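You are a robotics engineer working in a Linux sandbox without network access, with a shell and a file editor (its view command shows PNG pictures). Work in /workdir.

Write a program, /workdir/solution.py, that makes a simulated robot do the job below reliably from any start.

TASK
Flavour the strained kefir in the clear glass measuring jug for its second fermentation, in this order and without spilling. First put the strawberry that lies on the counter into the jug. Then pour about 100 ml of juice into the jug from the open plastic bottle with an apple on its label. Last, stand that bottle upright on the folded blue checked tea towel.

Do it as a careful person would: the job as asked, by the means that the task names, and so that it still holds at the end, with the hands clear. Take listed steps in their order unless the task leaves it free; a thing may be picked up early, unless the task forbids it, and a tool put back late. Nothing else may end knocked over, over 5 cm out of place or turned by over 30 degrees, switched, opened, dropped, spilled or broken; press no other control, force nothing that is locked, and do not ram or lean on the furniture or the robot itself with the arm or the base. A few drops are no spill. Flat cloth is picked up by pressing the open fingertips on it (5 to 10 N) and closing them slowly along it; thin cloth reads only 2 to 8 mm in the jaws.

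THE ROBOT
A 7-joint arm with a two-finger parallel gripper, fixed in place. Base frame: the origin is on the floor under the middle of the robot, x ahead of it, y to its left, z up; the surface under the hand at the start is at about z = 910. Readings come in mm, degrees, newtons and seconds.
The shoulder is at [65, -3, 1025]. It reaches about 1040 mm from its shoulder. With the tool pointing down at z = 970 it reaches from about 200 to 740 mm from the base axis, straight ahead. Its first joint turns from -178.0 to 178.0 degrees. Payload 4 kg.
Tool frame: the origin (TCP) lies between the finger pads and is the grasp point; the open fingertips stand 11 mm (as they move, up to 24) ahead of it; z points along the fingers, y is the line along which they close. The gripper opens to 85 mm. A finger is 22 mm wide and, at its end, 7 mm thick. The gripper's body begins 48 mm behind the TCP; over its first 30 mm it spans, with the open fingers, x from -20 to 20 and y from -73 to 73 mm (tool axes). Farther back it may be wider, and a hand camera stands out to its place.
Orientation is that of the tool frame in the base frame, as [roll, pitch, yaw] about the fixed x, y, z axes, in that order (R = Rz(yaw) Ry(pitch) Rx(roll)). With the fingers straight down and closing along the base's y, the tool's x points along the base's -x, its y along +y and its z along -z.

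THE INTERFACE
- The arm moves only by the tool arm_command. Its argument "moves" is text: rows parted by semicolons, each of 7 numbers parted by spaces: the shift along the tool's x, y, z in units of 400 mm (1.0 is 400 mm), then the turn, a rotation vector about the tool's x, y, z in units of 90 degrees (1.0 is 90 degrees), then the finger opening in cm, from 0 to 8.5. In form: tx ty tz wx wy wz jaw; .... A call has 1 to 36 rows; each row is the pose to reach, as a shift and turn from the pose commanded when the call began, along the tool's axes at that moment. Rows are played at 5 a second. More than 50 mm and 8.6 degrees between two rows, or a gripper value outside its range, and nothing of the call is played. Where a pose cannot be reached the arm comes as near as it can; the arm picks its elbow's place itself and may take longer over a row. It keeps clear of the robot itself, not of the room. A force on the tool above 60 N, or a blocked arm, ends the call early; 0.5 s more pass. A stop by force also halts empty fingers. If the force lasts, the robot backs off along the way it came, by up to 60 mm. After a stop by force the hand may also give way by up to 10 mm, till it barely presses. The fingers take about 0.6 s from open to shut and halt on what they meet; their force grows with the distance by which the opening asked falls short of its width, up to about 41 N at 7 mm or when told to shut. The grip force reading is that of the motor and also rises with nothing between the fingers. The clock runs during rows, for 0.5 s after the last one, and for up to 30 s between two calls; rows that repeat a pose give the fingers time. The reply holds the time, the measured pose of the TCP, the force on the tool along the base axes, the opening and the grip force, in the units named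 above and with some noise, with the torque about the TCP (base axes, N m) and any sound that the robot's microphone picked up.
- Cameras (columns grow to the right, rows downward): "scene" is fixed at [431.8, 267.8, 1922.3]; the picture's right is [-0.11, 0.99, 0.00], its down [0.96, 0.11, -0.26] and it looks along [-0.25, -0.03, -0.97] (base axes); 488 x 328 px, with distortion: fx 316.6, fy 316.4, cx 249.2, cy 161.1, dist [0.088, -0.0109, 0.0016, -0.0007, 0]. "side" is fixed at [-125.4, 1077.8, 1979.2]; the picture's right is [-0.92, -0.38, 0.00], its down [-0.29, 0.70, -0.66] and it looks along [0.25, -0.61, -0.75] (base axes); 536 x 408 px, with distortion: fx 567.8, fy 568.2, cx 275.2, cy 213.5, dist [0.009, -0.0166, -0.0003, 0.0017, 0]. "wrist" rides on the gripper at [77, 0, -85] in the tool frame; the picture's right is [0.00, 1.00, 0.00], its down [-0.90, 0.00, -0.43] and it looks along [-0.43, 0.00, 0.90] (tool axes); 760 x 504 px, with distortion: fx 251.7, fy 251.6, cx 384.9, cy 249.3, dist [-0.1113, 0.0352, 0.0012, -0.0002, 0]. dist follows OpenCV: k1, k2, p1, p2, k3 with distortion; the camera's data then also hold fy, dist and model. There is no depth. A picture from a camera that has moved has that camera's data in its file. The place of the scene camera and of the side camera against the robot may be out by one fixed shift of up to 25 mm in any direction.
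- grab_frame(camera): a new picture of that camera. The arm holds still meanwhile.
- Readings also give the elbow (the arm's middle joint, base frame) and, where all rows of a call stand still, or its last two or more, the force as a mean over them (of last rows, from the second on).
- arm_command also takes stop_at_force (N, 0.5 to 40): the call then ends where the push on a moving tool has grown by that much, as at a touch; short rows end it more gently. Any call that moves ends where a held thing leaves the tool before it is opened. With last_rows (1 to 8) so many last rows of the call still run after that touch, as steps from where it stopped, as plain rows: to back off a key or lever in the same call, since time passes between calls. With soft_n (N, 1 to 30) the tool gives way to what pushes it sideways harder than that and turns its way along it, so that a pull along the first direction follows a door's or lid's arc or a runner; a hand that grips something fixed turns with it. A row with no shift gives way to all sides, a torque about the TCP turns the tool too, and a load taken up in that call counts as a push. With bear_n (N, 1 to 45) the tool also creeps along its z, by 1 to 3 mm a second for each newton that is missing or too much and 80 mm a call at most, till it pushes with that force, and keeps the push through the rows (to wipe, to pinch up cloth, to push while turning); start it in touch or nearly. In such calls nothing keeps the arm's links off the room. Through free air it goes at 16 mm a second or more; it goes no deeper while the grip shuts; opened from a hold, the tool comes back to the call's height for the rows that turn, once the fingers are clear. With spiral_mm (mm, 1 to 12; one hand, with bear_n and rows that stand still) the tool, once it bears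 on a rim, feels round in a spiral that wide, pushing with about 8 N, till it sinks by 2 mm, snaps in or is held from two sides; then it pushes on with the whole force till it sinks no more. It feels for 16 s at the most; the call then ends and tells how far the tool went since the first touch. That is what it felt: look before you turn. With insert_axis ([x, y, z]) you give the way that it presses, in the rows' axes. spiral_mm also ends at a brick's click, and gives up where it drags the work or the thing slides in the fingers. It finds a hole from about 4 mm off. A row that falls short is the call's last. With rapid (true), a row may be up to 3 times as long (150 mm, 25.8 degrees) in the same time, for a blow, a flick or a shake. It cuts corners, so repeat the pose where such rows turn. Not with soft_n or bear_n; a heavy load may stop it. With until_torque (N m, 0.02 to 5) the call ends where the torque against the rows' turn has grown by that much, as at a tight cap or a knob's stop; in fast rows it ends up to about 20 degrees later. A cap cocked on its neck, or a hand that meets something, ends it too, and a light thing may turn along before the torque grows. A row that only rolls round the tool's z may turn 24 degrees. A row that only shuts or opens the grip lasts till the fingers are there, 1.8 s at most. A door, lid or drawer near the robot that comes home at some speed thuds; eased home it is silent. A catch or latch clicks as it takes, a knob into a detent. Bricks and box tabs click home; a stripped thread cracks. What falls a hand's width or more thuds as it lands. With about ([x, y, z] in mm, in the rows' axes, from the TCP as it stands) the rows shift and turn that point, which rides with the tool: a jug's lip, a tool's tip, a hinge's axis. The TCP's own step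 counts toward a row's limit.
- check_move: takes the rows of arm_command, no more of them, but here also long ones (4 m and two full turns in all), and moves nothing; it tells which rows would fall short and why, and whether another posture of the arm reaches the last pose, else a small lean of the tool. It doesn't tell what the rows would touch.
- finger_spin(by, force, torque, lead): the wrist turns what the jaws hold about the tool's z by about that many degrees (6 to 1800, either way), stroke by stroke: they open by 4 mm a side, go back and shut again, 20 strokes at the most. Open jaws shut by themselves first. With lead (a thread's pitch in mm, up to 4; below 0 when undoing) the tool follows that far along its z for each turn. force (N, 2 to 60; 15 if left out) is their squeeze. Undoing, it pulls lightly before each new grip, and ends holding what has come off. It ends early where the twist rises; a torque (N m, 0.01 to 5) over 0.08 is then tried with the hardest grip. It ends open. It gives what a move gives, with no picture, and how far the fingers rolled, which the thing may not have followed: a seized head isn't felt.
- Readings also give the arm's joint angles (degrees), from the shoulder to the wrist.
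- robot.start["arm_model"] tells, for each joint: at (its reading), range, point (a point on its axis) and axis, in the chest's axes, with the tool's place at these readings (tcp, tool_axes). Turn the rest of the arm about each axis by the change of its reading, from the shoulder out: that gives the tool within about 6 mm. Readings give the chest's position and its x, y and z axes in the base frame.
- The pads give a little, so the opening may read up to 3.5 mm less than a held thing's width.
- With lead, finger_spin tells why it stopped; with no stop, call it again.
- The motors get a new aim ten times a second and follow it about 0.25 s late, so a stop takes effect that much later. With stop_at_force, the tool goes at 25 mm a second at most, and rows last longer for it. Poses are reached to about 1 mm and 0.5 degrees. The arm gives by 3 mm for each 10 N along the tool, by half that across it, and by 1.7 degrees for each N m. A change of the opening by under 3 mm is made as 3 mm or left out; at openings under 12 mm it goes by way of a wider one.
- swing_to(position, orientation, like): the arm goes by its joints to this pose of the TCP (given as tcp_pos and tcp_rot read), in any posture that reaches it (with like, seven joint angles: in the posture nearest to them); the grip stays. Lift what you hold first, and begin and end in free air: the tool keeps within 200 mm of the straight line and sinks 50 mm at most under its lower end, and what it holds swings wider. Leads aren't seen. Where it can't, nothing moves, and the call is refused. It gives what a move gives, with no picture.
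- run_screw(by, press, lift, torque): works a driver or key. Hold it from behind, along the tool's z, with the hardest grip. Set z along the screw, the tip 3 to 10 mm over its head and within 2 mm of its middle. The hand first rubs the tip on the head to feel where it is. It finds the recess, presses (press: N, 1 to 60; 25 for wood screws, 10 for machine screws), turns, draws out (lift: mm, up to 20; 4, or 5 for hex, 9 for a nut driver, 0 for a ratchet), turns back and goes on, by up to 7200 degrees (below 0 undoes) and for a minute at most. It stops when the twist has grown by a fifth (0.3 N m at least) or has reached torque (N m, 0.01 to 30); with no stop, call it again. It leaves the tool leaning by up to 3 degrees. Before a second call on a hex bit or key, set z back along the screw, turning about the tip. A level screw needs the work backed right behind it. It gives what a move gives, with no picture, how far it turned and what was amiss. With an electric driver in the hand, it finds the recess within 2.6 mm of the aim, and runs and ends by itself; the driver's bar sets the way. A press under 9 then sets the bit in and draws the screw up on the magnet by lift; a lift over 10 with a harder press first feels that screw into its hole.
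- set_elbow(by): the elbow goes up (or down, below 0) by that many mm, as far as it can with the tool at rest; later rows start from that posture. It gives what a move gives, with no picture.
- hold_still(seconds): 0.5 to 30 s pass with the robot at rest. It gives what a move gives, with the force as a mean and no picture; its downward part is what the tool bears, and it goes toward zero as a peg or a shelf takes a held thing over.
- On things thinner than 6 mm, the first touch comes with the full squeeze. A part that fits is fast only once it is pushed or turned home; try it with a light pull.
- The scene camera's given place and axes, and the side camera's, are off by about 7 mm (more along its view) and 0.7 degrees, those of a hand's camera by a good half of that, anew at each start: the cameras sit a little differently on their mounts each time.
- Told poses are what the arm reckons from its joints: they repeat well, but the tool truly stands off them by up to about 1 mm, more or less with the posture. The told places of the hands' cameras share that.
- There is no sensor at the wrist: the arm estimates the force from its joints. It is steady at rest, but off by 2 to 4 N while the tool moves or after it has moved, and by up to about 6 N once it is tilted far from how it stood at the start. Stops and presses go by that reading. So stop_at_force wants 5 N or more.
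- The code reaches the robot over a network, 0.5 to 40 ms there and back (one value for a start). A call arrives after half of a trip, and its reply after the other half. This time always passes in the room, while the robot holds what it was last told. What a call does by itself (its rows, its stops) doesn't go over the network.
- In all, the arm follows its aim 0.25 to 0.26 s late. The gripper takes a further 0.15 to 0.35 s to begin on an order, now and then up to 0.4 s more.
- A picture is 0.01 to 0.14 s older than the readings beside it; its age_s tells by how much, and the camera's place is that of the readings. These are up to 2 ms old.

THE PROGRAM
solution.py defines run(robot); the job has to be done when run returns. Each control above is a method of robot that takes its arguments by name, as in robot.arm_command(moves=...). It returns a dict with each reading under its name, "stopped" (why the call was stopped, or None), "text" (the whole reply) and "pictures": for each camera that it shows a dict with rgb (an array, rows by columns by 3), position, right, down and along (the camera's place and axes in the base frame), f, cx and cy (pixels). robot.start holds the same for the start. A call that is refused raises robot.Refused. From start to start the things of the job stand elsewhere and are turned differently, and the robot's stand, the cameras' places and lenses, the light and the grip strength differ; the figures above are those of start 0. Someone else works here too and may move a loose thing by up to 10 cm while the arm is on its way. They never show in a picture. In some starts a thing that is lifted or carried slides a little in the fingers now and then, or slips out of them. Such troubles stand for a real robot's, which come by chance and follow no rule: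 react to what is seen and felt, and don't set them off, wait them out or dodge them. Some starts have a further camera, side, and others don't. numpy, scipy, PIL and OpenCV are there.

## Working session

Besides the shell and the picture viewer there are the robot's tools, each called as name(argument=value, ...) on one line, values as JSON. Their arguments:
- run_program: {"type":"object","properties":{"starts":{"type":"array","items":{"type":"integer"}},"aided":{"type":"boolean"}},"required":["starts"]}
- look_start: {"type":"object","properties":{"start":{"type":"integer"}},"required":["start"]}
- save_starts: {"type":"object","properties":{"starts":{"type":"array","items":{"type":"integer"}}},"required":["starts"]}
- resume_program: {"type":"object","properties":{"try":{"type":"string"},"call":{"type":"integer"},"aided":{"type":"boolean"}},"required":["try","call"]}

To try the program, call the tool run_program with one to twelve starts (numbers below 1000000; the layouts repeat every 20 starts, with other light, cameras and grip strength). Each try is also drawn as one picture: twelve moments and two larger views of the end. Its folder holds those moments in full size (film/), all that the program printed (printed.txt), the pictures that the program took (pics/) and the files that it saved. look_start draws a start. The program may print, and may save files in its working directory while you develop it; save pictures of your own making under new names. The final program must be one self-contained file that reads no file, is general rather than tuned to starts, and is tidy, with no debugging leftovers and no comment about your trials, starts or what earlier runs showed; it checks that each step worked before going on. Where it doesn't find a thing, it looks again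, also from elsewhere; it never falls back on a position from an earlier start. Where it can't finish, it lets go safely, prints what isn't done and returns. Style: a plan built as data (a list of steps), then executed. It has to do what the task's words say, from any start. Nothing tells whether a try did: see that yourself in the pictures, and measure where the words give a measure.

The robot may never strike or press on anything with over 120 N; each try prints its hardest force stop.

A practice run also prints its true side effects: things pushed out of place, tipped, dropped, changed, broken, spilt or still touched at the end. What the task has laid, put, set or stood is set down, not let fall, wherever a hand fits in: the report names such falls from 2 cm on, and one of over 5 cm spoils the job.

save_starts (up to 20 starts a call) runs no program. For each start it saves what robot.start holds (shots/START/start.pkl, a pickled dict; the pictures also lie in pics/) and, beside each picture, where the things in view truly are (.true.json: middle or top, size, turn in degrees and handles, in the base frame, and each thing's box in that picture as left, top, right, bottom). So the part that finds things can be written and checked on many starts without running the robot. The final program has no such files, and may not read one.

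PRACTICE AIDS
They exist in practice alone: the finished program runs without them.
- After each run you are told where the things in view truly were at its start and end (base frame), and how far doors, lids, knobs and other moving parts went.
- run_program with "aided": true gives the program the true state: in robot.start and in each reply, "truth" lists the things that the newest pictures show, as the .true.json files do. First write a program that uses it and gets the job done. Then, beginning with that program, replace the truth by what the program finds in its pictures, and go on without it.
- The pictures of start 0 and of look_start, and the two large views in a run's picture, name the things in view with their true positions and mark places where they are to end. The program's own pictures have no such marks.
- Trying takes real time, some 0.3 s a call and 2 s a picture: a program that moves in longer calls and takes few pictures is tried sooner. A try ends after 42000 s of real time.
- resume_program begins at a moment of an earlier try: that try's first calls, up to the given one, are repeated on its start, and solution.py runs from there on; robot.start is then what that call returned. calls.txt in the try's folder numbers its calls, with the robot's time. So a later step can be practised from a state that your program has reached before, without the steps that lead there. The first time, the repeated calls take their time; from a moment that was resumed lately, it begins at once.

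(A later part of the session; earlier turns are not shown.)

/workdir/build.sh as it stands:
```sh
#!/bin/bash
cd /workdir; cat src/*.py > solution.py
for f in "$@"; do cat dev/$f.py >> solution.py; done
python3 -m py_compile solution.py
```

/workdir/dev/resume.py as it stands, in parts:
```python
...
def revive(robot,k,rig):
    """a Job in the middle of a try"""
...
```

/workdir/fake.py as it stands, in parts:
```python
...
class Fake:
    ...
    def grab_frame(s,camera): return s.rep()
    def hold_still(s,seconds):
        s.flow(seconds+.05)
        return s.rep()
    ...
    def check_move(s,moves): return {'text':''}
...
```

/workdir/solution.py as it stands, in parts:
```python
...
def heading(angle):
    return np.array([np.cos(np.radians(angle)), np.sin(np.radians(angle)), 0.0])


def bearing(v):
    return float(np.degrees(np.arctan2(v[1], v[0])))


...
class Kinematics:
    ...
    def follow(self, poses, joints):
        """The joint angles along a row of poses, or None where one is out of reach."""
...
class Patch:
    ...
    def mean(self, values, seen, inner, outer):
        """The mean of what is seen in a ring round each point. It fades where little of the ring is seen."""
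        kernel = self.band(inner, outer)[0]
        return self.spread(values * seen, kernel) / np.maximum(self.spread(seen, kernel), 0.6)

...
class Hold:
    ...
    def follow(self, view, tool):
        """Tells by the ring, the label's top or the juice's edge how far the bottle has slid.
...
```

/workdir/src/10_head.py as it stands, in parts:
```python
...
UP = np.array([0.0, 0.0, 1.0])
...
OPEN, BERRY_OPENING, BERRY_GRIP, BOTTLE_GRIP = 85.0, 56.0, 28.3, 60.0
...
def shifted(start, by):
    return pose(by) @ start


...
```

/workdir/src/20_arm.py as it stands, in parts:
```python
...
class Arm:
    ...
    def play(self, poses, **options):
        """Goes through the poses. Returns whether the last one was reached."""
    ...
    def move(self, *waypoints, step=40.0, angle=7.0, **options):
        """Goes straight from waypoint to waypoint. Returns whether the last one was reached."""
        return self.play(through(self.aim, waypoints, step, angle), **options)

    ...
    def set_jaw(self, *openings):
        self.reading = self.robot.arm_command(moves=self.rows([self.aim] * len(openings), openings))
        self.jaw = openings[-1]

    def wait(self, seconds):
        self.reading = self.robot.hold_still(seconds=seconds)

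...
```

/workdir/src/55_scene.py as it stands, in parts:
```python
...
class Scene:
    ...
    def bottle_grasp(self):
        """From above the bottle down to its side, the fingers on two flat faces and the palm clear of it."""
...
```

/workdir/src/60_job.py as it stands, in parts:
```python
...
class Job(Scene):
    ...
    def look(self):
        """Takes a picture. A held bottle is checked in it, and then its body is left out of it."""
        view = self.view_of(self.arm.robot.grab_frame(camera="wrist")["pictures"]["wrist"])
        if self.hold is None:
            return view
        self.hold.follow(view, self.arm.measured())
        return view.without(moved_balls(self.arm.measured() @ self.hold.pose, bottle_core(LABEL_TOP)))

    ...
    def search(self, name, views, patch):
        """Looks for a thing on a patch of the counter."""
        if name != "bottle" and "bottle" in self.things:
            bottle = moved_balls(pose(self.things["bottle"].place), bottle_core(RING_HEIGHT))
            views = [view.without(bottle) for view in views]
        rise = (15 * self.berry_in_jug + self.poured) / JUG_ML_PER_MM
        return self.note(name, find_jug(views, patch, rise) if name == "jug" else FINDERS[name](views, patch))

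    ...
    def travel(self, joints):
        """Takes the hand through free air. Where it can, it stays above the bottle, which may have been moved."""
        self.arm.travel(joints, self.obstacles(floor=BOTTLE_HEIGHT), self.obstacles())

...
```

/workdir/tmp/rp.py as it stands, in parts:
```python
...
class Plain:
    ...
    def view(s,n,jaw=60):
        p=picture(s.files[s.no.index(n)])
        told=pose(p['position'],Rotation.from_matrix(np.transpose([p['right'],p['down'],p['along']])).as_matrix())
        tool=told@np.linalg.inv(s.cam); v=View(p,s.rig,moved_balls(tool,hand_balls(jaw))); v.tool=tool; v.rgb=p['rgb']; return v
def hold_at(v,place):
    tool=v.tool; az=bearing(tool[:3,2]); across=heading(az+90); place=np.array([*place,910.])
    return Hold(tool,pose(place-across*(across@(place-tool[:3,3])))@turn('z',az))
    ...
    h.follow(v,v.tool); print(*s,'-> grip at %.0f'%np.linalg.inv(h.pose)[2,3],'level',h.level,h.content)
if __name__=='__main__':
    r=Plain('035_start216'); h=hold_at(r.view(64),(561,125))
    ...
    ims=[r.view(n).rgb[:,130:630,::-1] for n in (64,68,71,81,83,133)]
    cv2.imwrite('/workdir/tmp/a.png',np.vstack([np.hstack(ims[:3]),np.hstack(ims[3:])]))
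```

```bash
cd /workdir
cat > dev/e8.py <<'EOF'
def _run(robot):
    job=revive(robot,14,([1.9,6.4,-2.5],[0,0,0],[.2,.4])); arm=job.arm; arm.jaw=56.; base=arm.aim; raw=robot._r
    a=raw.grab_frame(camera='wrist'); print(list(a),a['text']); a=raw.check_move(moves='0 0 0 0 0 0 5.6'); print(list(a),a['text'])
    def sample(n):
        out=[]
        for i in range(n):
            a=raw.grab_frame(camera='wrist') if 'gripper_width' in probe else raw.hold_still(seconds=.5)
            out.append((a['clock'],a['gripper_width'],a['grip_force'])); time.sleep(.06)
        print('   ',out)
    probe=raw.grab_frame(camera='wrist')
    for k,w in enumerate((32,32,32,31,31,30,30,28.3,28.3,28.3)):
        print('== moving row',w)
        arm.set_jaw(w+5 if w>29 else 42)
        arm.jaw=w; arm.play([shifted(base,(k%2*1.5-.75)*UP)]); sample(5)
    arm.set_jaw(56); arm.move(shifted(base,50*UP)); job.look()
EOF
./build.sh spy resume e8
```

```text
(no output)
```

resume_program(try="041_start254", call=20, aided=true)

```text
start 254: the program ran to its end; ended at 112 s after 76 calls; force stops 0; side effects: strawberry broken; picture: runs/044_start254/film.png
truly, at the start (base frame, mm): strawberry middle [567.0, 127.0, 925.0], turned -13.0 degrees; glass measuring jug middle [484.0, 314.0, 958.0], turned -163.0 degrees; apple juice bottle middle [730.0, 139.0, 1026.0], turned -68.0 degrees; folded tea towel middle [308.0, 486.0, 918.0], turned 14.0 degrees
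truly, at the end (base frame, mm): strawberry middle [567.0, 125.0, 925.0], turned -15.0 degrees; glass measuring jug middle [484.0, 314.0, 958.0], turned -163.0 degrees; apple juice bottle middle [730.0, 139.0, 1026.0], turned -68.0 degrees; folded tea towel middle [308.0, 486.0, 918.0], turned 14.0 degrees; muslin jar cover middle [827.0, 276.0, 910.0], its own corners [[717.0, 252.0, 910.0], [851.0, 165.0, 910.0], [938.0, 299.0, 910.0], [804.0, 386.0, 910.0]], 100% lying open; lid middle [884.0, 35.0, 917.0], turned -45.0 degrees; cotton string middle [754.0, 437.0, 911.0]; white plastic funnel middle [990.0, 170.0, 962.0], turned -45.0 degrees
truly, parts that move: right middle cupboard door turns from 0 (shut) to 108 (open) degrees: 0 at the start, 0 to 0 on the way, 0 at the end
```

```bash
cd /workdir; cp final_v3.py solution.py; grep -v '^ *$' runs/044_start254/printed.txt | sed -E 's/ q \[[^]]*\]//; s/\/_run_code[a-z_\/]*//; s/F \[[^]]*\] //' | cut -c1-260
```

```text
['stopped', 'text', 'taken', 'truth', 'pictures'] taken
['stopped', 'text', 'every row is in reach', 'truth', 'pictures'] every row is in reach
== moving row 32
1 arm_c set_jaw/_run t 34.3 [568.7, 123.5, 936.5] w 37.3 0.6
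2 arm_c _run t 35.6 [569.7, 123.2, 936.7] w 32.0 3.7
    [(36.6, 32.0, 4.2), (37.7, 32.0, 3.5), (38.8, 32.0, 3.4), (39.8, 32.0, 4.6), (40.9, 32.0, 3.9)]
== moving row 32
3 arm_c set_jaw/_run t 42.0 [569.4, 123.1, 936.2] w 37.3 0.0
4 arm_c _run t 43.2 [569.5, 123.2, 937.3] w 32.0 3.7
    [(44.2, 32.0, 3.7), (45.3, 32.0, 3.6), (46.4, 32.0, 3.9), (47.4, 32.0, 3.7), (48.5, 32.0, 3.7)]
== moving row 32
5 arm_c set_jaw/_run t 49.7 [569.5, 123.2, 937.3] w 37.3 0.0
6 arm_c _run t 50.9 [569.6, 123.3, 937.4] w 32.0 4.0
    [(51.9, 32.0, 4.3), (52.9, 32.0, 4.2), (54.0, 32.0, 3.6), (55.0, 32.0, 3.6), (56.1, 32.0, 4.1)]
== moving row 31
7 arm_c set_jaw/_run t 57.1 [569.7, 123.4, 936.4] w 36.1 0.0
8 arm_c _run t 58.3 [569.4, 123.3, 937.8] w 31.5 3.5
    [(59.3, 31.5, 3.7), (60.3, 31.5, 3.2), (61.4, 31.5, 3.5), (62.5, 31.5, 3.9), (63.5, 31.5, 3.6)]
== moving row 31
9 arm_c set_jaw/_run t 64.7 [569.4, 123.3, 937.7] w 36.1 0.0
10 arm_c _run t 65.9 [569.5, 123.4, 937.7] w 32.0 4.1
    [(66.9, 32.0, 3.4), (68.0, 32.0, 3.3), (69.0, 32.0, 3.8), (70.1, 32.0, 3.7), (71.1, 32.0, 3.9)]
== moving row 30
11 arm_c set_jaw/_run t 72.4 [569.5, 123.5, 936.5] w 35.2 0.0
12 arm_c _run t 73.6 [569.5, 123.4, 937.4] w 31.3 5.9
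    [(74.6, 31.3, 6.1), (75.7, 31.3, 6.3), (76.7, 31.3, 5.9), (77.8, 31.3, 6.4), (78.9, 31.3, 6.2)]
== moving row 30
13 arm_c set_jaw/_run t 80.0 [569.5, 123.4, 937.4] w 35.6 0.1
14 arm_c _run t 81.2 [569.5, 123.6, 937.1] w 26.9 21.1
    [(82.2, 29.9, 0.1), (83.3, 29.9, 0.1), (84.3, 29.9, 0.1), (85.4, 29.9, 0.1), (86.5, 29.9, 0.1)]
== moving row 28.3
15 arm_c set_jaw/_run t 88.0 [569.4, 123.6, 936.4] w 42.1 0.1
16 arm_c _run t 89.2 [569.4, 123.7, 937.5] w 28.1 0.0
    [(90.2, 28.1, 0.0), (91.3, 28.1, 0.2), (92.4, 28.1, 0.2), (93.4, 28.1, 0.0), (94.5, 28.1, 0.0)]
== moving row 28.3
17 arm_c set_jaw/_run t 95.7 [569.4, 123.7, 937.4] w 42.1 0.1
18 arm_c _run t 96.9 [569.3, 123.3, 936.4] w 28.1 0.1
    [(97.9, 28.1, 0.1), (98.9, 28.1, 0.1), (100.0, 28.1, 0.1), (101.0, 28.1, 0.0), (102.1, 28.1, 0.0)]
== moving row 28.3
19 arm_c set_jaw/_run t 103.3 [569.4, 123.3, 936.5] w 42.1 0.0
20 arm_c _run t 104.5 [569.4, 123.3, 937.7] w 28.1 0.1
    [(105.5, 28.1, 0.0), (106.5, 28.1, 0.0), (107.6, 28.1, 0.0), (108.7, 28.1, 0.1), (109.7, 28.1, 0.1)]
21 arm_c set_jaw/_run t 110.9 [569.4, 123.3, 937.6] w 55.9 0.1
22 arm_c _run t 111.8 [569.3, 123.7, 986.9] w 55.9 0.2
23 PIC 0 _run _run_code _run_module_as_main
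CPU 0.291498626
```

```bash
cd /workdir
cat > dev/e9.py <<'EOF'
def _run(robot):
    job=revive(robot,14,([1.9,6.4,-2.5],[0,0,0],[.2,.4])); arm=job.arm; arm.jaw=56.; base=arm.aim; raw=robot._r
    arm.move(shifted(base,100*UP)); arm.set_jaw(OPEN)
    choice=job.bottle_grasp(); job.travel(choice.joints); arm.move(*choice.poses,step=12,angle=4)
    arm.robot=raw
    for name,opens,shut,n in (('77>71.5',77,(71.5,),14),('85>71.5',85,(71.5,),14),('85>68',85,(68,),14),('77>68',77,(68,),14),('80>76,72',80,(76,72),10),('74.6>71.5',74.6,(71.5,),10)):
        out=[]
        for i in range(n):
            arm.set_jaw(opens); w0=arm.reading['gripper_width']; t=arm.reading['clock']; time.sleep(.013*i); arm.set_jaw(*shut); r=arm.reading
            out.append('%.1f/%.1fs %.1f:%.1f'%(w0,r['clock']-t,r['gripper_width'],r['grip_force']))
        print(name,' | '.join(out))
    arm.set_jaw(OPEN)
EOF
./build.sh spy resume e9
```

```text
(no output)
```

resume_program(try="041_start254", call=20, aided=true)

```text
start 254: the program ran to its end; ended at 248 s after 160 calls; force stops 0; side effects: none; picture: runs/045_start254/film.png
truly, at the start (base frame, mm): strawberry middle [567.0, 127.0, 925.0], turned -13.0 degrees; glass measuring jug middle [484.0, 314.0, 958.0], turned -163.0 degrees; apple juice bottle middle [730.0, 139.0, 1026.0], turned -68.0 degrees; folded tea towel middle [308.0, 486.0, 918.0], turned 14.0 degrees
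truly, at the end (base frame, mm): strawberry middle [567.0, 127.0, 925.0], turned -13.0 degrees; glass measuring jug middle [484.0, 314.0, 958.0], turned -163.0 degrees; apple juice bottle middle [741.0, 143.0, 1026.0], turned -64.0 degrees; folded tea towel middle [308.0, 486.0, 918.0], turned 14.0 degrees; muslin jar cover middle [827.0, 276.0, 910.0], its own corners [[717.0, 252.0, 910.0], [851.0, 165.0, 910.0], [938.0, 299.0, 910.0], [804.0, 386.0, 910.0]], 100% lying open; lid middle [884.0, 35.0, 917.0], turned -45.0 degrees; white plastic funnel middle [990.0, 170.0, 962.0], turned -45.0 degrees; cotton string middle [754.0, 437.0, 911.0]; black bottle cap middle [979.0, 343.0, 918.0], turned -45.0 degrees; spoon middle [1047.0, -14.0, 919.0], turned 127.0 degrees; glass bottle middle [1075.0, 368.0, 1023.0], turned -55.0 degrees; raisin dish middle [1153.0, 120.0, 933.0], turned -45.0 degrees; wooden spoon middle [898.0, -233.0, 918.0], turned -45.0 degrees; white jar lid middle [1011.0, 474.0, 918.0], turned -25.0 degrees
truly, parts that move: right middle cupboard door turns from 0 (shut) to 108 (open) degrees: 0 at the start, 0 to 0 on the way, 0 at the end; right unit drawer slides from 0 (shut) to 475 (open) mm: 0 at the start, 0 to 0 on the way, 0 at the end
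```

```bash
cd /workdir; cp final_v3.py solution.py; grep -v '^ *$' runs/045_start254/printed.txt | sed -E 's/ q \[[^]]*\]//; s/\/_run_code[a-z_\/]*//; s/F \[[^]]*\] //' | cut -c1-460
```

```text
1 arm_c _run t 34.1 [569.0, 124.0, 1037.7] w 55.9 0.1
2 arm_c set_jaw/_run t 35.2 [568.8, 124.1, 1036.7] w 85.1 0.0
3 swing travel/travel/_run t 38.1 [554.4, 121.1, 1145.3] w 85.1 0.1
4 swing travel/travel/_run t 40.8 [666.6, 35.0, 1148.2] w 85.1 0.0
5 swing travel/travel/_run t 43.4 [707.7, 26.7, 1186.7] w 85.1 0.0
6 swing travel/travel/_run t 46.0 [655.5, 109.6, 1213.3] w 85.1 0.1
7 arm_c _run t 51.1 [728.6, 138.8, 998.3] w 85.1 0.1
77>71.5 77.3/0.9s 68.8:24.3 | 77.3/0.9s 72.5:3.0 | 77.3/1.9s 72.5:2.4 | 77.3/1.2s 71.5:5.9 | 77.5/1.1s 72.5:2.7 | 77.3/1.2s 72.5:3.3 | 77.3/2.4s 74.8:0.0 | 77.5/1.2s 72.5:2.2 | 77.3/1.2s 72.5:3.2 | 77.3/1.8s 72.5:0.3 | 77.3/1.9s 72.5:1.3 | 77.3/2.0s 72.5:0.5 | 77.3/1.3s 72.5:3.4 | 77.3/2.0s 74.8:0.0
85>71.5 85.1/1.1s 72.5:3.9 | 85.1/1.9s 72.5:0.7 | 85.1/1.9s 72.5:0.3 | 85.1/1.2s 72.5:3.1 | 85.1/1.4s 72.5:3.1 | 85.1/1.2s 72.5:3.8 | 85.1/1.9s 74.1:2.2 | 85.1/1.2s 72.5:3.2 | 85.1/1.2s 72.5:3.4 | 85.1/1.1s 68.8:24.4 | 85.1/1.2s 72.5:3.8 | 85.1/1.2s 72.5:3.6 | 85.1/1.2s 69.7:27.0 | 85.1/1.3s 72.5:3.7
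85>68 85.1/1.7s 70.8:10.9 | 85.1/2.1s 70.8:11.0 | 85.1/1.9s 70.4:10.5 | 85.1/1.9s 70.8:10.5 | 85.1/1.9s 70.4:12.0 | 85.1/2.0s 70.4:11.9 | 85.1/2.3s 70.4:11.8 | 85.1/1.9s 70.4:10.6 | 85.1/1.9s 70.4:11.4 | 85.1/1.2s 69.9:12.6 | 85.1/1.4s 69.9:12.5 | 85.1/1.8s 69.9:11.8 | 85.1/1.3s 69.9:13.0 | 85.1/1.9s 70.4:10.5
77>68 77.5/1.8s 70.4:11.7 | 77.3/2.0s 70.4:12.6 | 77.3/1.1s 69.9:12.6 | 76.8/1.8s 70.4:13.0 | 77.3/1.1s 69.9:13.4 | 76.8/1.0s 70.4:11.9 | 77.3/1.9s 70.4:12.0 | 77.3/1.7s 70.4:12.4 | 77.3/1.2s 69.9:13.1 | 76.8/1.2s 70.4:12.4 | 77.3/2.0s 70.4:12.7 | 77.3/1.2s 69.9:13.1 | 77.3/1.4s 69.9:14.7 | 77.5/1.5s 70.4:13.3
80>76,72 80.0/1.1s 72.9:1.6 | 80.7/1.3s 72.9:1.3 | 80.0/1.1s 72.9:1.7 | 80.5/1.4s 72.9:1.3 | 80.0/0.9s 72.5:2.8 | 80.5/1.4s 72.9:1.8 | 80.0/1.2s 72.5:2.1 | 80.5/1.4s 72.9:1.4 | 80.0/1.0s 72.5:2.0 | 80.5/1.2s 72.9:1.1
74.6>71.5 75.9/1.7s 73.1:2.0 | 75.7/1.2s 72.5:2.9 | 75.2/1.2s 72.5:3.0 | 75.2/1.2s 72.5:3.1 | 75.2/1.3s 68.3:22.3 | 74.8/1.3s 74.8:0.9 | 74.3/1.2s 72.5:2.7 | 75.2/1.3s 72.5:3.4 | 75.2/1.3s 72.5:3.0 | 75.2/1.4s 68.3:22.9
CPU 2.154060727
```

```bash
cd /workdir
python3 - <<'EOF'
import re,glob
out=[]
for d in sorted(glob.glob('/workdir/runs/0[23]*')):
    L=[l for l in open(d+'/printed.txt') if 'set_jaw/pick_berry' in l]
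    for a,b in zip(L,L[1:]):
        f=lambda l:(float(re.search(r' t ([\d.]+)',l)[1]),*map(float,re.search(r' w ([\d.]+) ([\d.]+)',l).groups()))
        a,b=f(a),f(b)
        if 41<a[1]<43 and b[1]<35: out.append('%s %.1fs %.1f:%.1f'%(d.split('/')[-1].replace('_start','s'),b[0]-a[0],b[1],b[2]))
print(' | '.join(out))
EOF
cat > dev/e9.py <<'EOF'
def _run(robot):
    job=revive(robot,14,([1.9,6.4,-2.5],[0,0,0],[.2,.4])); arm=job.arm; arm.jaw=56.; base=arm.aim; raw=robot._r
    arm.move(shifted(base,100*UP)); arm.set_jaw(OPEN)
    choice=job.bottle_grasp(); job.travel(choice.joints); arm.move(*choice.poses,step=12,angle=4)
    arm.robot=raw
    R=lambda: '%.1f:%.1f'%(arm.reading['gripper_width'],arm.reading['grip_force'])
    for name,opens,shut,n in [('one',82,(w,),9) for w in (73,72.5,72,71,70.5,70,69)]+[('two',82,(w+4,w),9) for w in (72.5,71.5,70.5,69.5)]+[('slow',82,(79,77,76,75,74,73,72,71.5),9)]:
        out=[]
        for i in range(n):
            arm.set_jaw(opens); t=arm.reading['clock']; time.sleep(.013*i); arm.set_jaw(*shut); s='%.1fs '%(arm.reading['clock']-t)+R()
            arm.wait(.5); s+=' '+R(); arm.play([shifted(arm.aim,(i%2-.5)*UP)]*2); out.append(s+' '+R())
        print(name,shut[-1],' | '.join(out))
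    arm.set_jaw(OPEN)
EOF
./build.sh spy resume e9
```

```text
021s16 1.7s 31.7:6.7 | 021s2 1.2s 31.1:7.1 | 023s10 1.1s 31.3:6.9 | 023s11 1.2s 31.1:7.1 | 023s12 1.8s 32.4:20.8 | 023s3 1.8s 31.3:10.0 | 023s4 1.8s 31.2:9.1 | 023s5 1.1s 31.3:7.7 | 023s6 1.1s 31.6:6.8 | 023s7 1.1s 31.4:7.6 | 026s10 1.1s 31.6:7.7 | 026s12 1.7s 31.2:10.1 | 026s13 1.1s 31.6:7.2 | 026s14 1.7s 31.3:9.4 | 026s15 1.7s 30.8:7.2 | 026s17 1.1s 31.2:6.4 | 026s18 1.1s 32.0:6.1 | 026s19 1.8s 31.5:9.9 | 026s28 1.1s 31.1:7.3 | 026s29 0.9s 31.6:9.1 | 027s13 1.1s 31.6:7.3 | 027s20 1.3s 30.9:7.2 | 027s21 1.2s 31.7:6.2 | 027s28 1.1s 31.1:7.5 | 027s36 1.1s 31.5:5.9 | 027s47 1.1s 31.2:7.8 | 027s58 1.1s 31.7:8.7 | 027s65 1.2s 30.8:7.9 | 028s13 1.1s 31.2:7.4 | 028s31 1.1s 31.7:7.2 | 028s33 1.7s 31.2:6.8 | 028s36 1.2s 31.5:5.8 | 028s37 1.1s 31.2:7.9 | 028s56 1.1s 31.2:8.3 | 029s22 1.1s 31.2:5.6 | 029s22 1.1s 31.2:5.1 | 029s24 1.3s 31.3:6.4 | 029s26 1.1s 30.7:6.7 | 029s26 1.1s 30.7:7.0 | 029s27 1.8s 30.7:8.4 | 029s27 1.4s 30.0:4.6 | 030s22 1.1s 31.2:6.2 | 030s35 1.2s 30.8:10.4 | 030s41 1.1s 31.1:8.6 | 030s76 1.2s 31.6:6.6 | 031s100 0.9s 31.2:6.3 | 031s101 1.1s 31.2:7.4 | 031s102 1.1s 31.5:6.5 | 031s103 1.3s 31.6:8.0 | 031s104 1.2s 31.1:9.6 | 031s105 1.2s 31.4:5.3 | 031s106 1.3s 31.2:7.5 | 031s107 1.1s 31.2:8.2 | 031s108 1.9s 31.3:8.2 | 031s109 1.1s 32.8:13.7 | 032s102 1.1s 31.5:5.6 | 032s109 1.1s 32.8:12.8 | 032s21 1.1s 31.7:6.9 | 033s102 1.2s 31.5:6.3 | 033s104 1.1s 31.1:9.4 | 033s109 1.2s 32.8:13.0 | 034s104 1.2s 31.1:9.5 | 034s108 1.8s 31.3:8.8 | 034s11 1.3s 31.1:6.7 | 034s28 1.1s 31.1:7.2 | 037s211 1.1s 30.8:6.1 | 037s216 1.2s 31.4:7.1
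```

resume_program(try="041_start254", call=20, aided=true)

```text
start 254: the program ran to its end; ended at 540 s after 440 calls; force stops 0; side effects: none; picture: runs/046_start254/film.png
truly, at the start (base frame, mm): strawberry middle [567.0, 127.0, 925.0], turned -13.0 degrees; glass measuring jug middle [484.0, 314.0, 958.0], turned -163.0 degrees; apple juice bottle middle [730.0, 139.0, 1026.0], turned -68.0 degrees; folded tea towel middle [308.0, 486.0, 918.0], turned 14.0 degrees
truly, at the end (base frame, mm): strawberry middle [567.0, 127.0, 925.0], turned -13.0 degrees; glass measuring jug middle [484.0, 314.0, 958.0], turned -163.0 degrees; apple juice bottle middle [742.0, 143.0, 1026.0], turned -72.0 degrees; folded tea towel middle [308.0, 486.0, 918.0], turned 14.0 degrees; muslin jar cover middle [827.0, 276.0, 910.0], its own corners [[717.0, 252.0, 910.0], [851.0, 165.0, 910.0], [938.0, 299.0, 910.0], [804.0, 386.0, 910.0]], 100% lying open; lid middle [884.0, 35.0, 917.0], turned -45.0 degrees; white plastic funnel middle [990.0, 170.0, 962.0], turned -45.0 degrees; cotton string middle [754.0, 437.0, 911.0]; black bottle cap middle [979.0, 343.0, 918.0], turned -45.0 degrees; spoon middle [1047.0, -14.0, 919.0], turned 127.0 degrees; glass bottle middle [1075.0, 368.0, 1023.0], turned -55.0 degrees; raisin dish middle [1153.0, 120.0, 933.0], turned -45.0 degrees; wooden spoon middle [898.0, -233.0, 918.0], turned -45.0 degrees; right unit drawer middle [1021.0, -132.0, 788.0], slid to 0.0 (shut 0.0, open 475.0); white jar lid middle [1011.0, 474.0, 918.0], turned -25.0 degrees
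truly, parts that move: right middle cupboard door turns from 0 (shut) to 108 (open) degrees: 0 at the start, 0 to 0 on the way, 0 at the end; right unit drawer slides from 0 (shut) to 475 (open) mm: 0 at the start, 0 to 0 on the way, 0 at the end
```

```bash
cd /workdir; cp final_v3.py solution.py; grep -v '^ *$' runs/046_start254/printed.txt | grep -vE '^[0-9]' | cut -c1-460
```

```text
one 73 1.1s 73.1:0.4 73.1:0.2 73.1:0.9 | 1.1s 73.1:0.1 73.1:0.0 73.1:0.0 | 1.1s 73.1:0.2 73.1:0.0 73.1:0.0 | 1.2s 73.1:0.1 73.1:0.1 73.1:0.0 | 1.1s 73.1:0.0 73.1:0.0 73.1:0.0 | 1.2s 73.1:0.1 73.1:0.2 73.1:0.0 | 1.0s 73.1:0.1 73.1:0.0 73.1:0.1 | 1.0s 73.1:0.1 73.1:0.2 73.1:0.0 | 1.2s 73.1:0.0 73.1:0.1 73.1:0.0
one 72.5 1.1s 72.9:1.2 72.9:1.4 72.9:1.3 | 1.3s 72.9:1.3 72.9:0.1 72.9:0.6 | 1.2s 73.1:0.1 73.1:0.7 73.1:0.6 | 1.1s 73.1:0.0 73.1:0.0 73.1:0.3 | 1.2s 73.1:0.0 73.1:0.0 73.1:0.1 | 1.1s 73.1:0.0 73.1:0.0 73.1:0.0 | 1.1s 73.1:0.2 73.1:0.1 73.1:0.0 | 1.2s 73.1:0.1 73.1:0.0 73.1:0.1 | 1.2s 73.1:0.2 73.1:0.0 73.1:0.0
one 72 1.0s 72.9:1.3 72.9:1.1 72.9:1.6 | 1.2s 72.9:0.4 72.9:0.5 72.9:0.3 | 0.9s 72.5:2.1 72.5:1.9 72.5:2.4 | 1.2s 72.9:0.8 72.9:1.4 72.9:1.0 | 1.1s 72.5:2.1 72.5:2.1 72.5:1.4 | 1.2s 72.9:1.1 72.9:0.9 72.9:0.6 | 1.2s 72.5:2.1 72.5:2.1 72.5:2.2 | 1.2s 72.9:0.9 72.9:1.4 72.9:0.9 | 1.4s 72.5:2.7 72.5:2.0 72.5:2.4
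one 71 1.3s 71.5:5.4 71.5:5.7 71.5:6.0 | 1.9s 72.5:1.9 81.2:0.3 68.8:25.9 | 2.0s 72.9:1.7 74.3:0.1 68.3:4.8 | 2.0s 72.5:3.9 72.0:4.3 72.0:3.7 | 1.1s 72.0:4.0 72.0:3.7 72.0:4.0 | 1.1s 72.0:3.6 72.0:3.9 72.0:3.3 | 1.2s 72.0:3.7 72.0:3.8 72.0:3.6 | 1.2s 71.5:5.8 71.5:5.8 71.5:5.9 | 1.4s 71.5:6.1 71.5:5.7 71.5:5.9
one 70.5 1.1s 72.0:4.5 72.0:4.9 72.0:4.5 | 1.3s 71.5:6.4 71.5:5.9 71.5:5.6 | 1.1s 72.0:4.4 72.0:4.6 72.0:5.1 | 1.1s 71.5:6.1 71.5:5.7 71.5:5.7 | 1.2s 72.0:5.1 72.0:4.8 72.0:4.3 | 1.2s 71.5:6.0 71.5:6.0 71.5:6.0 | 0.9s 71.5:4.8 72.0:4.7 72.0:5.3 | 1.8s 80.5:0.0 71.5:6.3 71.5:6.0 | 1.2s 72.0:5.1 72.0:5.2 72.0:5.1
one 70 0.9s 71.3:7.3 71.3:7.3 71.3:6.9 | 1.9s 72.5:6.4 71.3:7.1 71.3:7.7 | 1.1s 71.5:5.4 71.5:5.3 71.5:5.5 | 1.4s 71.3:6.6 71.3:7.0 71.3:6.7 | 1.1s 71.5:5.0 71.5:5.6 71.5:5.4 | 2.1s 70.8:0.5 70.8:8.7 70.8:8.7 | 2.0s 72.0:4.5 71.3:7.2 72.0:0.1 | 1.0s 70.4:12.4 80.5:0.1 71.3:6.9 | 1.2s 71.5:5.6 71.5:5.1 71.5:5.6
one 69 1.8s 70.8:8.6 70.8:8.4 70.8:8.3 | 1.8s 70.8:8.9 70.8:8.6 70.8:9.0 | 1.9s 71.3:6.8 70.4:9.2 70.4:10.1 | 1.6s 70.8:8.2 70.8:8.6 70.8:8.2 | 1.7s 70.8:9.6 70.8:9.9 70.8:9.8 | 1.2s 70.8:10.1 70.8:9.7 70.8:9.8 | 1.4s 70.8:8.8 70.8:9.6 70.8:9.1 | 1.9s 70.8:9.1 71.3:8.7 70.8:8.2 | 2.0s 70.8:8.7 70.8:9.2 70.8:8.8
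two 72.5 1.3s 73.1:0.4 73.1:0.3 73.1:1.3 | 1.4s 73.1:1.0 73.1:0.2 73.1:0.0 | 1.1s 73.1:0.1 73.1:0.0 73.1:0.0 | 1.3s 73.1:0.0 73.1:0.1 73.1:0.1 | 1.4s 72.9:1.5 72.9:1.7 72.9:1.7 | 1.4s 72.9:1.1 72.9:0.2 72.9:0.9 | 1.2s 72.9:0.5 72.9:1.0 72.9:0.4 | 1.3s 73.1:0.6 73.1:0.6 73.1:0.2 | 1.2s 73.1:0.3 73.1:0.6 73.1:0.4
two 71.5 1.1s 68.8:23.9 74.8:0.0 72.5:1.9 | 1.3s 72.5:2.4 72.5:2.9 72.5:2.5 | 1.3s 72.5:3.1 72.5:2.9 72.5:3.2 | 1.3s 68.3:22.9 72.5:2.6 72.5:2.5 | 1.4s 72.5:2.9 72.5:3.1 72.5:3.4 | 1.2s 72.5:2.9 72.5:2.6 72.5:3.1 | 1.4s 72.5:3.0 72.5:3.2 72.5:3.2 | 1.4s 72.5:3.0 72.5:3.6 72.0:2.8 | 1.4s 68.3:22.9 72.5:2.9 72.5:3.0
two 70.5 1.3s 72.0:5.1 72.0:4.9 72.0:5.2 | 1.1s 72.0:4.7 72.0:5.4 72.0:4.7 | 1.1s 71.5:5.9 71.5:6.3 71.5:6.2 | 1.4s 72.0:4.7 72.0:5.0 71.5:4.5 | 1.3s 71.5:6.2 71.5:6.4 71.5:6.4 | 1.3s 72.0:4.8 72.0:4.7 72.0:5.1 | 1.4s 71.5:6.5 71.5:6.0 71.5:6.3 | 1.4s 72.0:4.2 72.0:4.6 72.0:5.1 | 1.4s 71.5:6.0 71.5:5.9 71.5:6.4
two 69.5 1.3s 71.5:6.7 71.5:6.7 71.5:7.1 | 1.4s 71.5:6.7 71.5:6.3 71.5:6.5 | 1.3s 71.3:6.1 71.5:6.8 71.5:6.4 | 1.3s 71.3:6.8 71.3:6.6 71.3:6.9 | 1.6s 70.8:8.1 70.8:8.4 70.8:9.1 | 1.6s 70.8:8.6 70.8:8.5 70.8:8.8 | 1.6s 70.4:12.3 71.5:6.4 71.3:6.7 | 1.4s 70.8:8.5 70.8:8.7 70.8:8.8 | 2.1s 69.2:0.0 71.5:6.2 71.5:6.4
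slow 71.5 2.7s 72.0:4.4 72.0:3.8 72.0:4.7 | 2.6s 74.8:0.0 72.5:2.5 72.5:2.3 | 2.3s 72.5:3.1 72.5:3.9 72.5:3.1 | 2.3s 73.1:0.0 71.5:5.3 71.5:4.7 | 2.2s 68.3:23.5 72.5:3.0 72.5:2.7 | 2.8s 72.0:4.2 72.0:4.0 72.0:4.5 | 3.0s 74.3:0.1 72.5:1.5 72.5:2.2 | 3.1s 74.8:0.1 72.5:1.9 72.5:2.3 | 2.4s 72.5:3.3 72.5:3.1 72.5:2.2
CPU 2.6347034000000003
```

```bash
cd /workdir; cmp solution.py final_v3.py
cat > tmp/w5.py <<'EOF'
import sys,re; sys.path.insert(0,'/workdir/tmp')
from rp import *
def pours(run,Z):
    tiles=[]
    for k,z in Z.items():
        r=Plain('%s_start%d'%(run,k)); nos=r.no[12:-1]; views=[r.view(n) for n in nos]
        first=max(i for i,v in enumerate(views[:-4]) if abs(v.tool[2,3]-998)<8 and abs(v.tool[2,2])<.5 and np.linalg.norm(views[i+1].tool[:2,3]-v.tool[:2,3])<6)
        v=views[first]; az=bearing(v.tool[:3,2]); pitch=-np.degrees(np.arcsin(v.tool[2,2]))
        h=hold_at(v,(v.tool[:3,3]-0.6*(8-pitch)*heading(az))[:2]); be=[];af=[]; cur=be; gs=[]; shot=[]
        for i in range(first,len(views)):
            v=views[i]
            if i>first and nos[i]-nos[i-1]>20: cur=af; h.level=h.content=None; shot.append(v)
            h.follow(v,v.tool); gs.append(round(np.linalg.inv(h.pose)[2,3]))
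            if (v.tool@h.pose)[2,2]>=0.99: cur.append((h.level and round(h.level,1),bool(h.content)))
        b=[l for l,ok in be if ok]; a=[l for l,ok in af if ok]
        print(k,'berry %d ml'%round((z-946)*6.9),'level fall',b and a and round(4.61*(np.mean(b)-np.median(a))),be,af,'grip',gs)
        im=np.hstack([x.rgb[130:390,290:480,::-1] for x in (views[first+1],shot[0])]).copy(); cv2.putText(im,str(k),(2,16),0,.6,(0,0,255),2); im[:,-4:]=255; tiles.append(im)
    tiles+=[np.zeros_like(tiles[0])]*(-len(tiles)%4)
    cv2.imwrite('/workdir/tmp/a.png',np.vstack([np.hstack(tiles[i:i+4]) for i in range(0,len(tiles),4)]))
if __name__=='__main__': pours('041',{240:960,243:960,245:958,246:951,247:960,249:952,250:961,252:961,257:960,258:961,259:959})
EOF
python3 tmp/w5.py; for d in runs/039* runs/041*; do python3 - $d <<'EOF'
import sys
L=[l.split() for l in open(sys.argv[1]+'/calls.txt')]
g=[i for i,l in enumerate(L) if l[3]=='grab_frame'][6]
print(sys.argv[1][5:],[round(float(L[i][1])-float(L[i-1][1]),1) for i in range(g+2,g+5)],end=' ')
EOF
done
```

```text
240 berry 97 ml level fall 95 [(np.float64(114.5), True), (np.float64(113.0), True)] [(np.float64(94.0), True), (np.float64(93.2), True), (np.float64(93.2), True)] grip [89, 89, 90, 89, 89, 89, 89]
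243 berry 97 ml level fall 101 [(np.float64(128.2), True), (np.float64(128.0), True)] [(np.float64(107.5), True), (np.float64(105.8), True), (np.float64(106.2), True)] grip [89, 89, 89, 88, 90, 89, 88]
245 berry 83 ml level fall 82 [(np.float64(122.5), True), (np.float64(122.5), True)] [(np.float64(104.8), True), (np.float64(104.8), False), (np.float64(104.8), True)] grip [89, 89, 91, 93, 101, 103, 103]
246 berry 34 ml level fall [] [(None, False), (None, False)] [(np.float64(122.5), True), (np.float64(121.0), True), (np.float64(119.8), True)] grip [89, 90, 90, 92, 94, 93, 92]
247 berry 97 ml level fall 94 [(np.float64(123.8), True), (np.float64(123.5), True)] [(np.float64(103.0), True), (np.float64(103.2), True), (np.float64(103.2), True)] grip [89, 89, 92, 89, 92, 89, 90]
249 berry 41 ml level fall 89 [(np.float64(115.2), True), (np.float64(115.0), True)] [(np.float64(96.0), True), (np.float64(95.5), True), (np.float64(96.5), False)] grip [89, 89, 89, 89, 89, 89, 90]
250 berry 104 ml level fall 116 [(np.float64(122.0), True), (np.float64(120.8), True)] [(np.float64(96.8), True), (np.float64(95.5), True), (np.float64(102.8), False)] grip [88, 93, 99, 102, 106, 102, 115]
252 berry 104 ml level fall [] [(np.float64(133.8), False), (np.float64(133.8), False)] [(np.float64(113.5), True), (None, False), (None, False)] grip [89, 89, 95, 104, 115, 117, 117]
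257 berry 97 ml level fall [] [(None, False), (None, False)] [(np.float64(125.0), True), (np.float64(120.2), True), (np.float64(120.2), False)] grip [86, 86, 87, 87, 87, 88, 88]
258 berry 104 ml level fall 101 [(np.float64(127.8), True), (np.float64(127.8), True)] [(np.float64(106.2), True), (np.float64(105.8), True), (np.float64(105.5), True)] grip [89, 89, 92, 89, 91, 89, 89]
259 berry 90 ml level fall [] [(None, False), (None, False)] [(np.float64(119.8), True), (np.float64(117.0), True), (np.float64(116.2), True)] grip [89, 89, 89, 88, 89, 88, 88]
039_start221 [1.2, 1.1, 2.1] 039_start222 [1.1, 1.8, 2.1] 039_start224 [1.1, 1.1, 2.1] 039_start227 [1.1, 1.8, 2.2] 039_start228 [1.1, 1.7, 2.2] 039_start229 [1.2, 1.7, 2.1] 039_start231 [1.2, 1.1, 2.1] 039_start233 [1.1, 1.2, 2.1] 039_start235 [1.2, 1.7, 2.2] 039_start236 [1.1, 1.1, 2.1] 041_start240 [1.1, 1.1, 2.2] 041_start243 [1.1, 1.0, 2.1] 041_start245 [1.2, 1.1, 2.1] 041_start246 [1.1, 1.1, 2.2] 041_start247 [1.1, 1.2, 2.1] 041_start249 [1.1, 1.1, 2.1] 041_start250 [1.1, 1.2, 2.1] 041_start252 [1.1, 1.1, 2.3] 041_start254 [1.1, 1.1, 1.2] 041_start257 [1.1, 1.3, 2.2] 041_start258 [1.1, 1.7, 2.1] 041_start259 [1.1, 1.1, 2.2] 
```

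View /workdir/tmp/a.png

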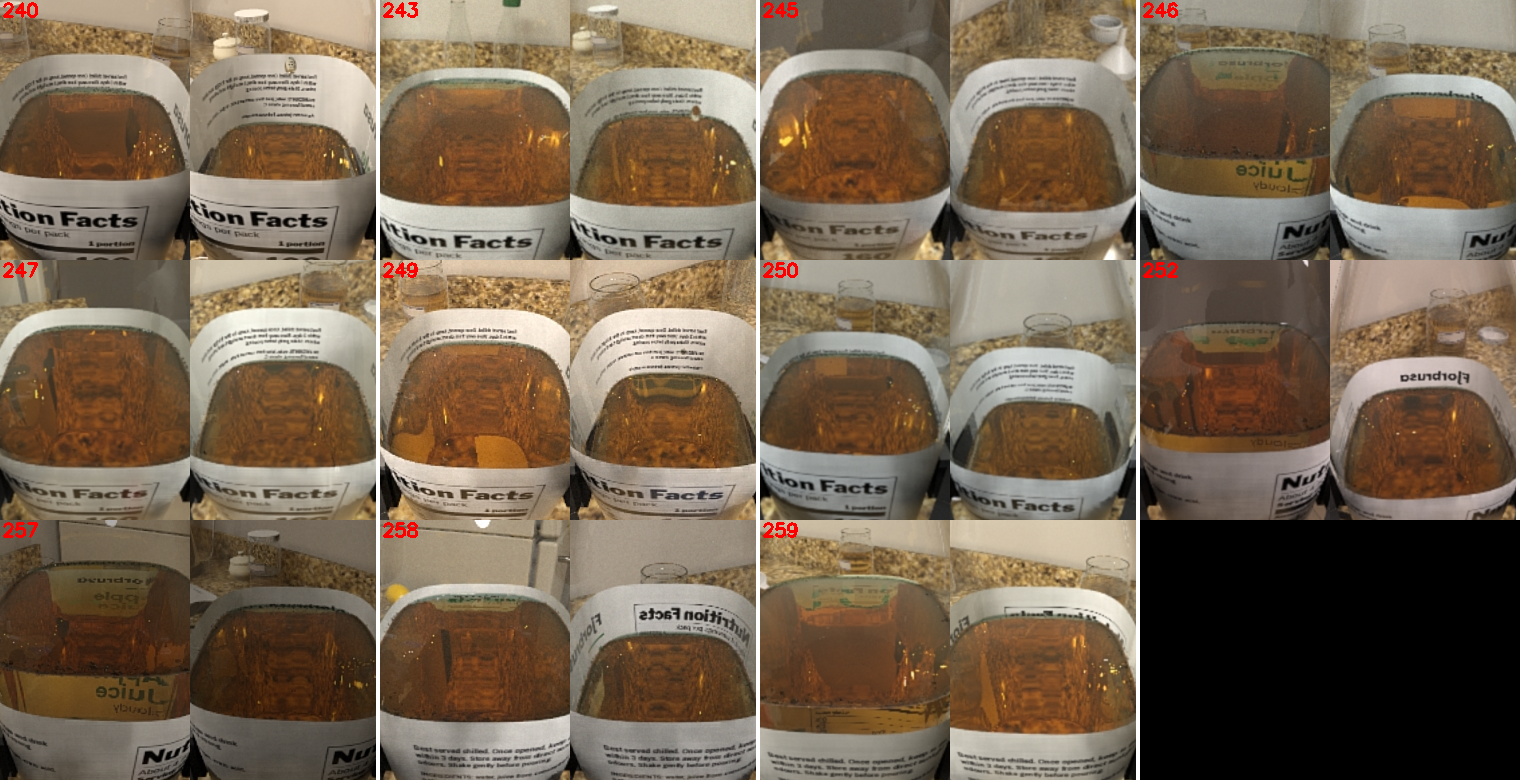

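```bash
cd /workdir; md5sum solution.py final_v3.py; wc -l solution.py; ls; sed -n 1,80p src/10_head.py
```

```text
07a134d56dbdf0e50444bafde8f2731f  solution.py
07a134d56dbdf0e50444bafde8f2731f  final_v3.py
1492 solution.py
__pycache__
base.py
bot.py
brief.sh
build.sh
cam.py
dev
devlib.py
ed.py
exp1.py
exp2.py
exp3.py
exp4.py
exp5.py
fake.py
final_v1.py
final_v2.py
final_v3.py
lab.py
mm.py
mont.py
pics
reach.py
runs
shots
solution.py
src
src_bak1
src_bak2
src_bak3
src_bak4
src_bak5
start0
t_kin.py
t_survey.py
tmp
"""Flavour the kefir: strawberry into the jug, 100 ml of juice after it, bottle onto the tea towel.

Lengths are in mm, angles in degrees, forces in N and volumes in ml. Places are in the base frame.
"""
import contextlib
import copy
import itertools
from collections import Counter, namedtuple

import cv2
import numpy as np
from scipy.optimize import least_squares
from scipy.spatial.transform import Rotation

UP = np.array([0.0, 0.0, 1.0])
NOMINAL_COUNTER = 910.0
JUICE_WANTED, JUICE_SLACK = 100.0, 15.0
ML_PER_NEWTON = 1000 / 9.81 / 1.04
JUG_ML_PER_MM = 6.9
WEIR = 0.42  # ml a second, over the square of the mm that the juice stands above the lip

BERRY_MIDDLE = 15.0
JUG_HEIGHT, JUG_RADIUS = 96.0, 62.0
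KEFIR_HEIGHT, KEFIR_RADIUS = 45.0, 45.7
BOTTLE_HEIGHT, BOTTLE_HALF, MOUTH_RADIUS, WALL = 233.0, 36.5, 17.0, 0.8
LABEL_BOTTOM, LABEL_TOP = 33.5, 133.5
RING_HEIGHT, RING_RADIUS = 217.0, 20.0
TOWEL_HEIGHT, TOWEL_SIDE = 17.0, 154.0

# Outlines for keeping clear: upright cylinders, each as (radius, height).
JUG_OUTLINE = ((92.0, JUG_HEIGHT), (112.0, 85.0))
BOTTLE_OUTLINE = ((45.0, 160.0), (34.0, 190.0), (23.0, BOTTLE_HEIGHT))
MAST = (-59.0, 174.0, 62.0, 1600.0)  # x, y, radius and top, with the clearance that the robot keeps

GRIP_HEIGHT, CARRY_HEIGHT, SAFE_TILT = 88.0, 135.0, 45.0
OPEN, BERRY_OPENING, BERRY_GRIP, BOTTLE_GRIP = 85.0, 56.0, 28.3, 60.0


class Setback(Exception):
    """A step did not work, and may be tried again."""


class NoWay(Setback):
    """None of the moves that were considered can be made from here."""


# ---------------------------------------------------------------- geometry

def unit(v):
    v = np.asarray(v, float)
    return v / np.linalg.norm(v, axis=-1, keepdims=True)


def heading(angle):
    return np.array([np.cos(np.radians(angle)), np.sin(np.radians(angle)), 0.0])


def bearing(v):
    return float(np.degrees(np.arctan2(v[1], v[0])))


def wrap(angle):
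    return (angle + 180.0) % 360.0 - 180.0


def shortfall(value, wanted):
    return np.maximum(0.0, wanted - value)


def apart(a, b):
    """The level distance between two places."""
    return float(np.hypot(a[0] - b[0], a[1] - b[1]))


def pose(position=(0, 0, 0), rotation=None):
    matrix = np.eye(4)
    matrix[:3, 3] = position
    if rotation is not None:
        matrix[:3, :3] = rotation
    return matrix
```

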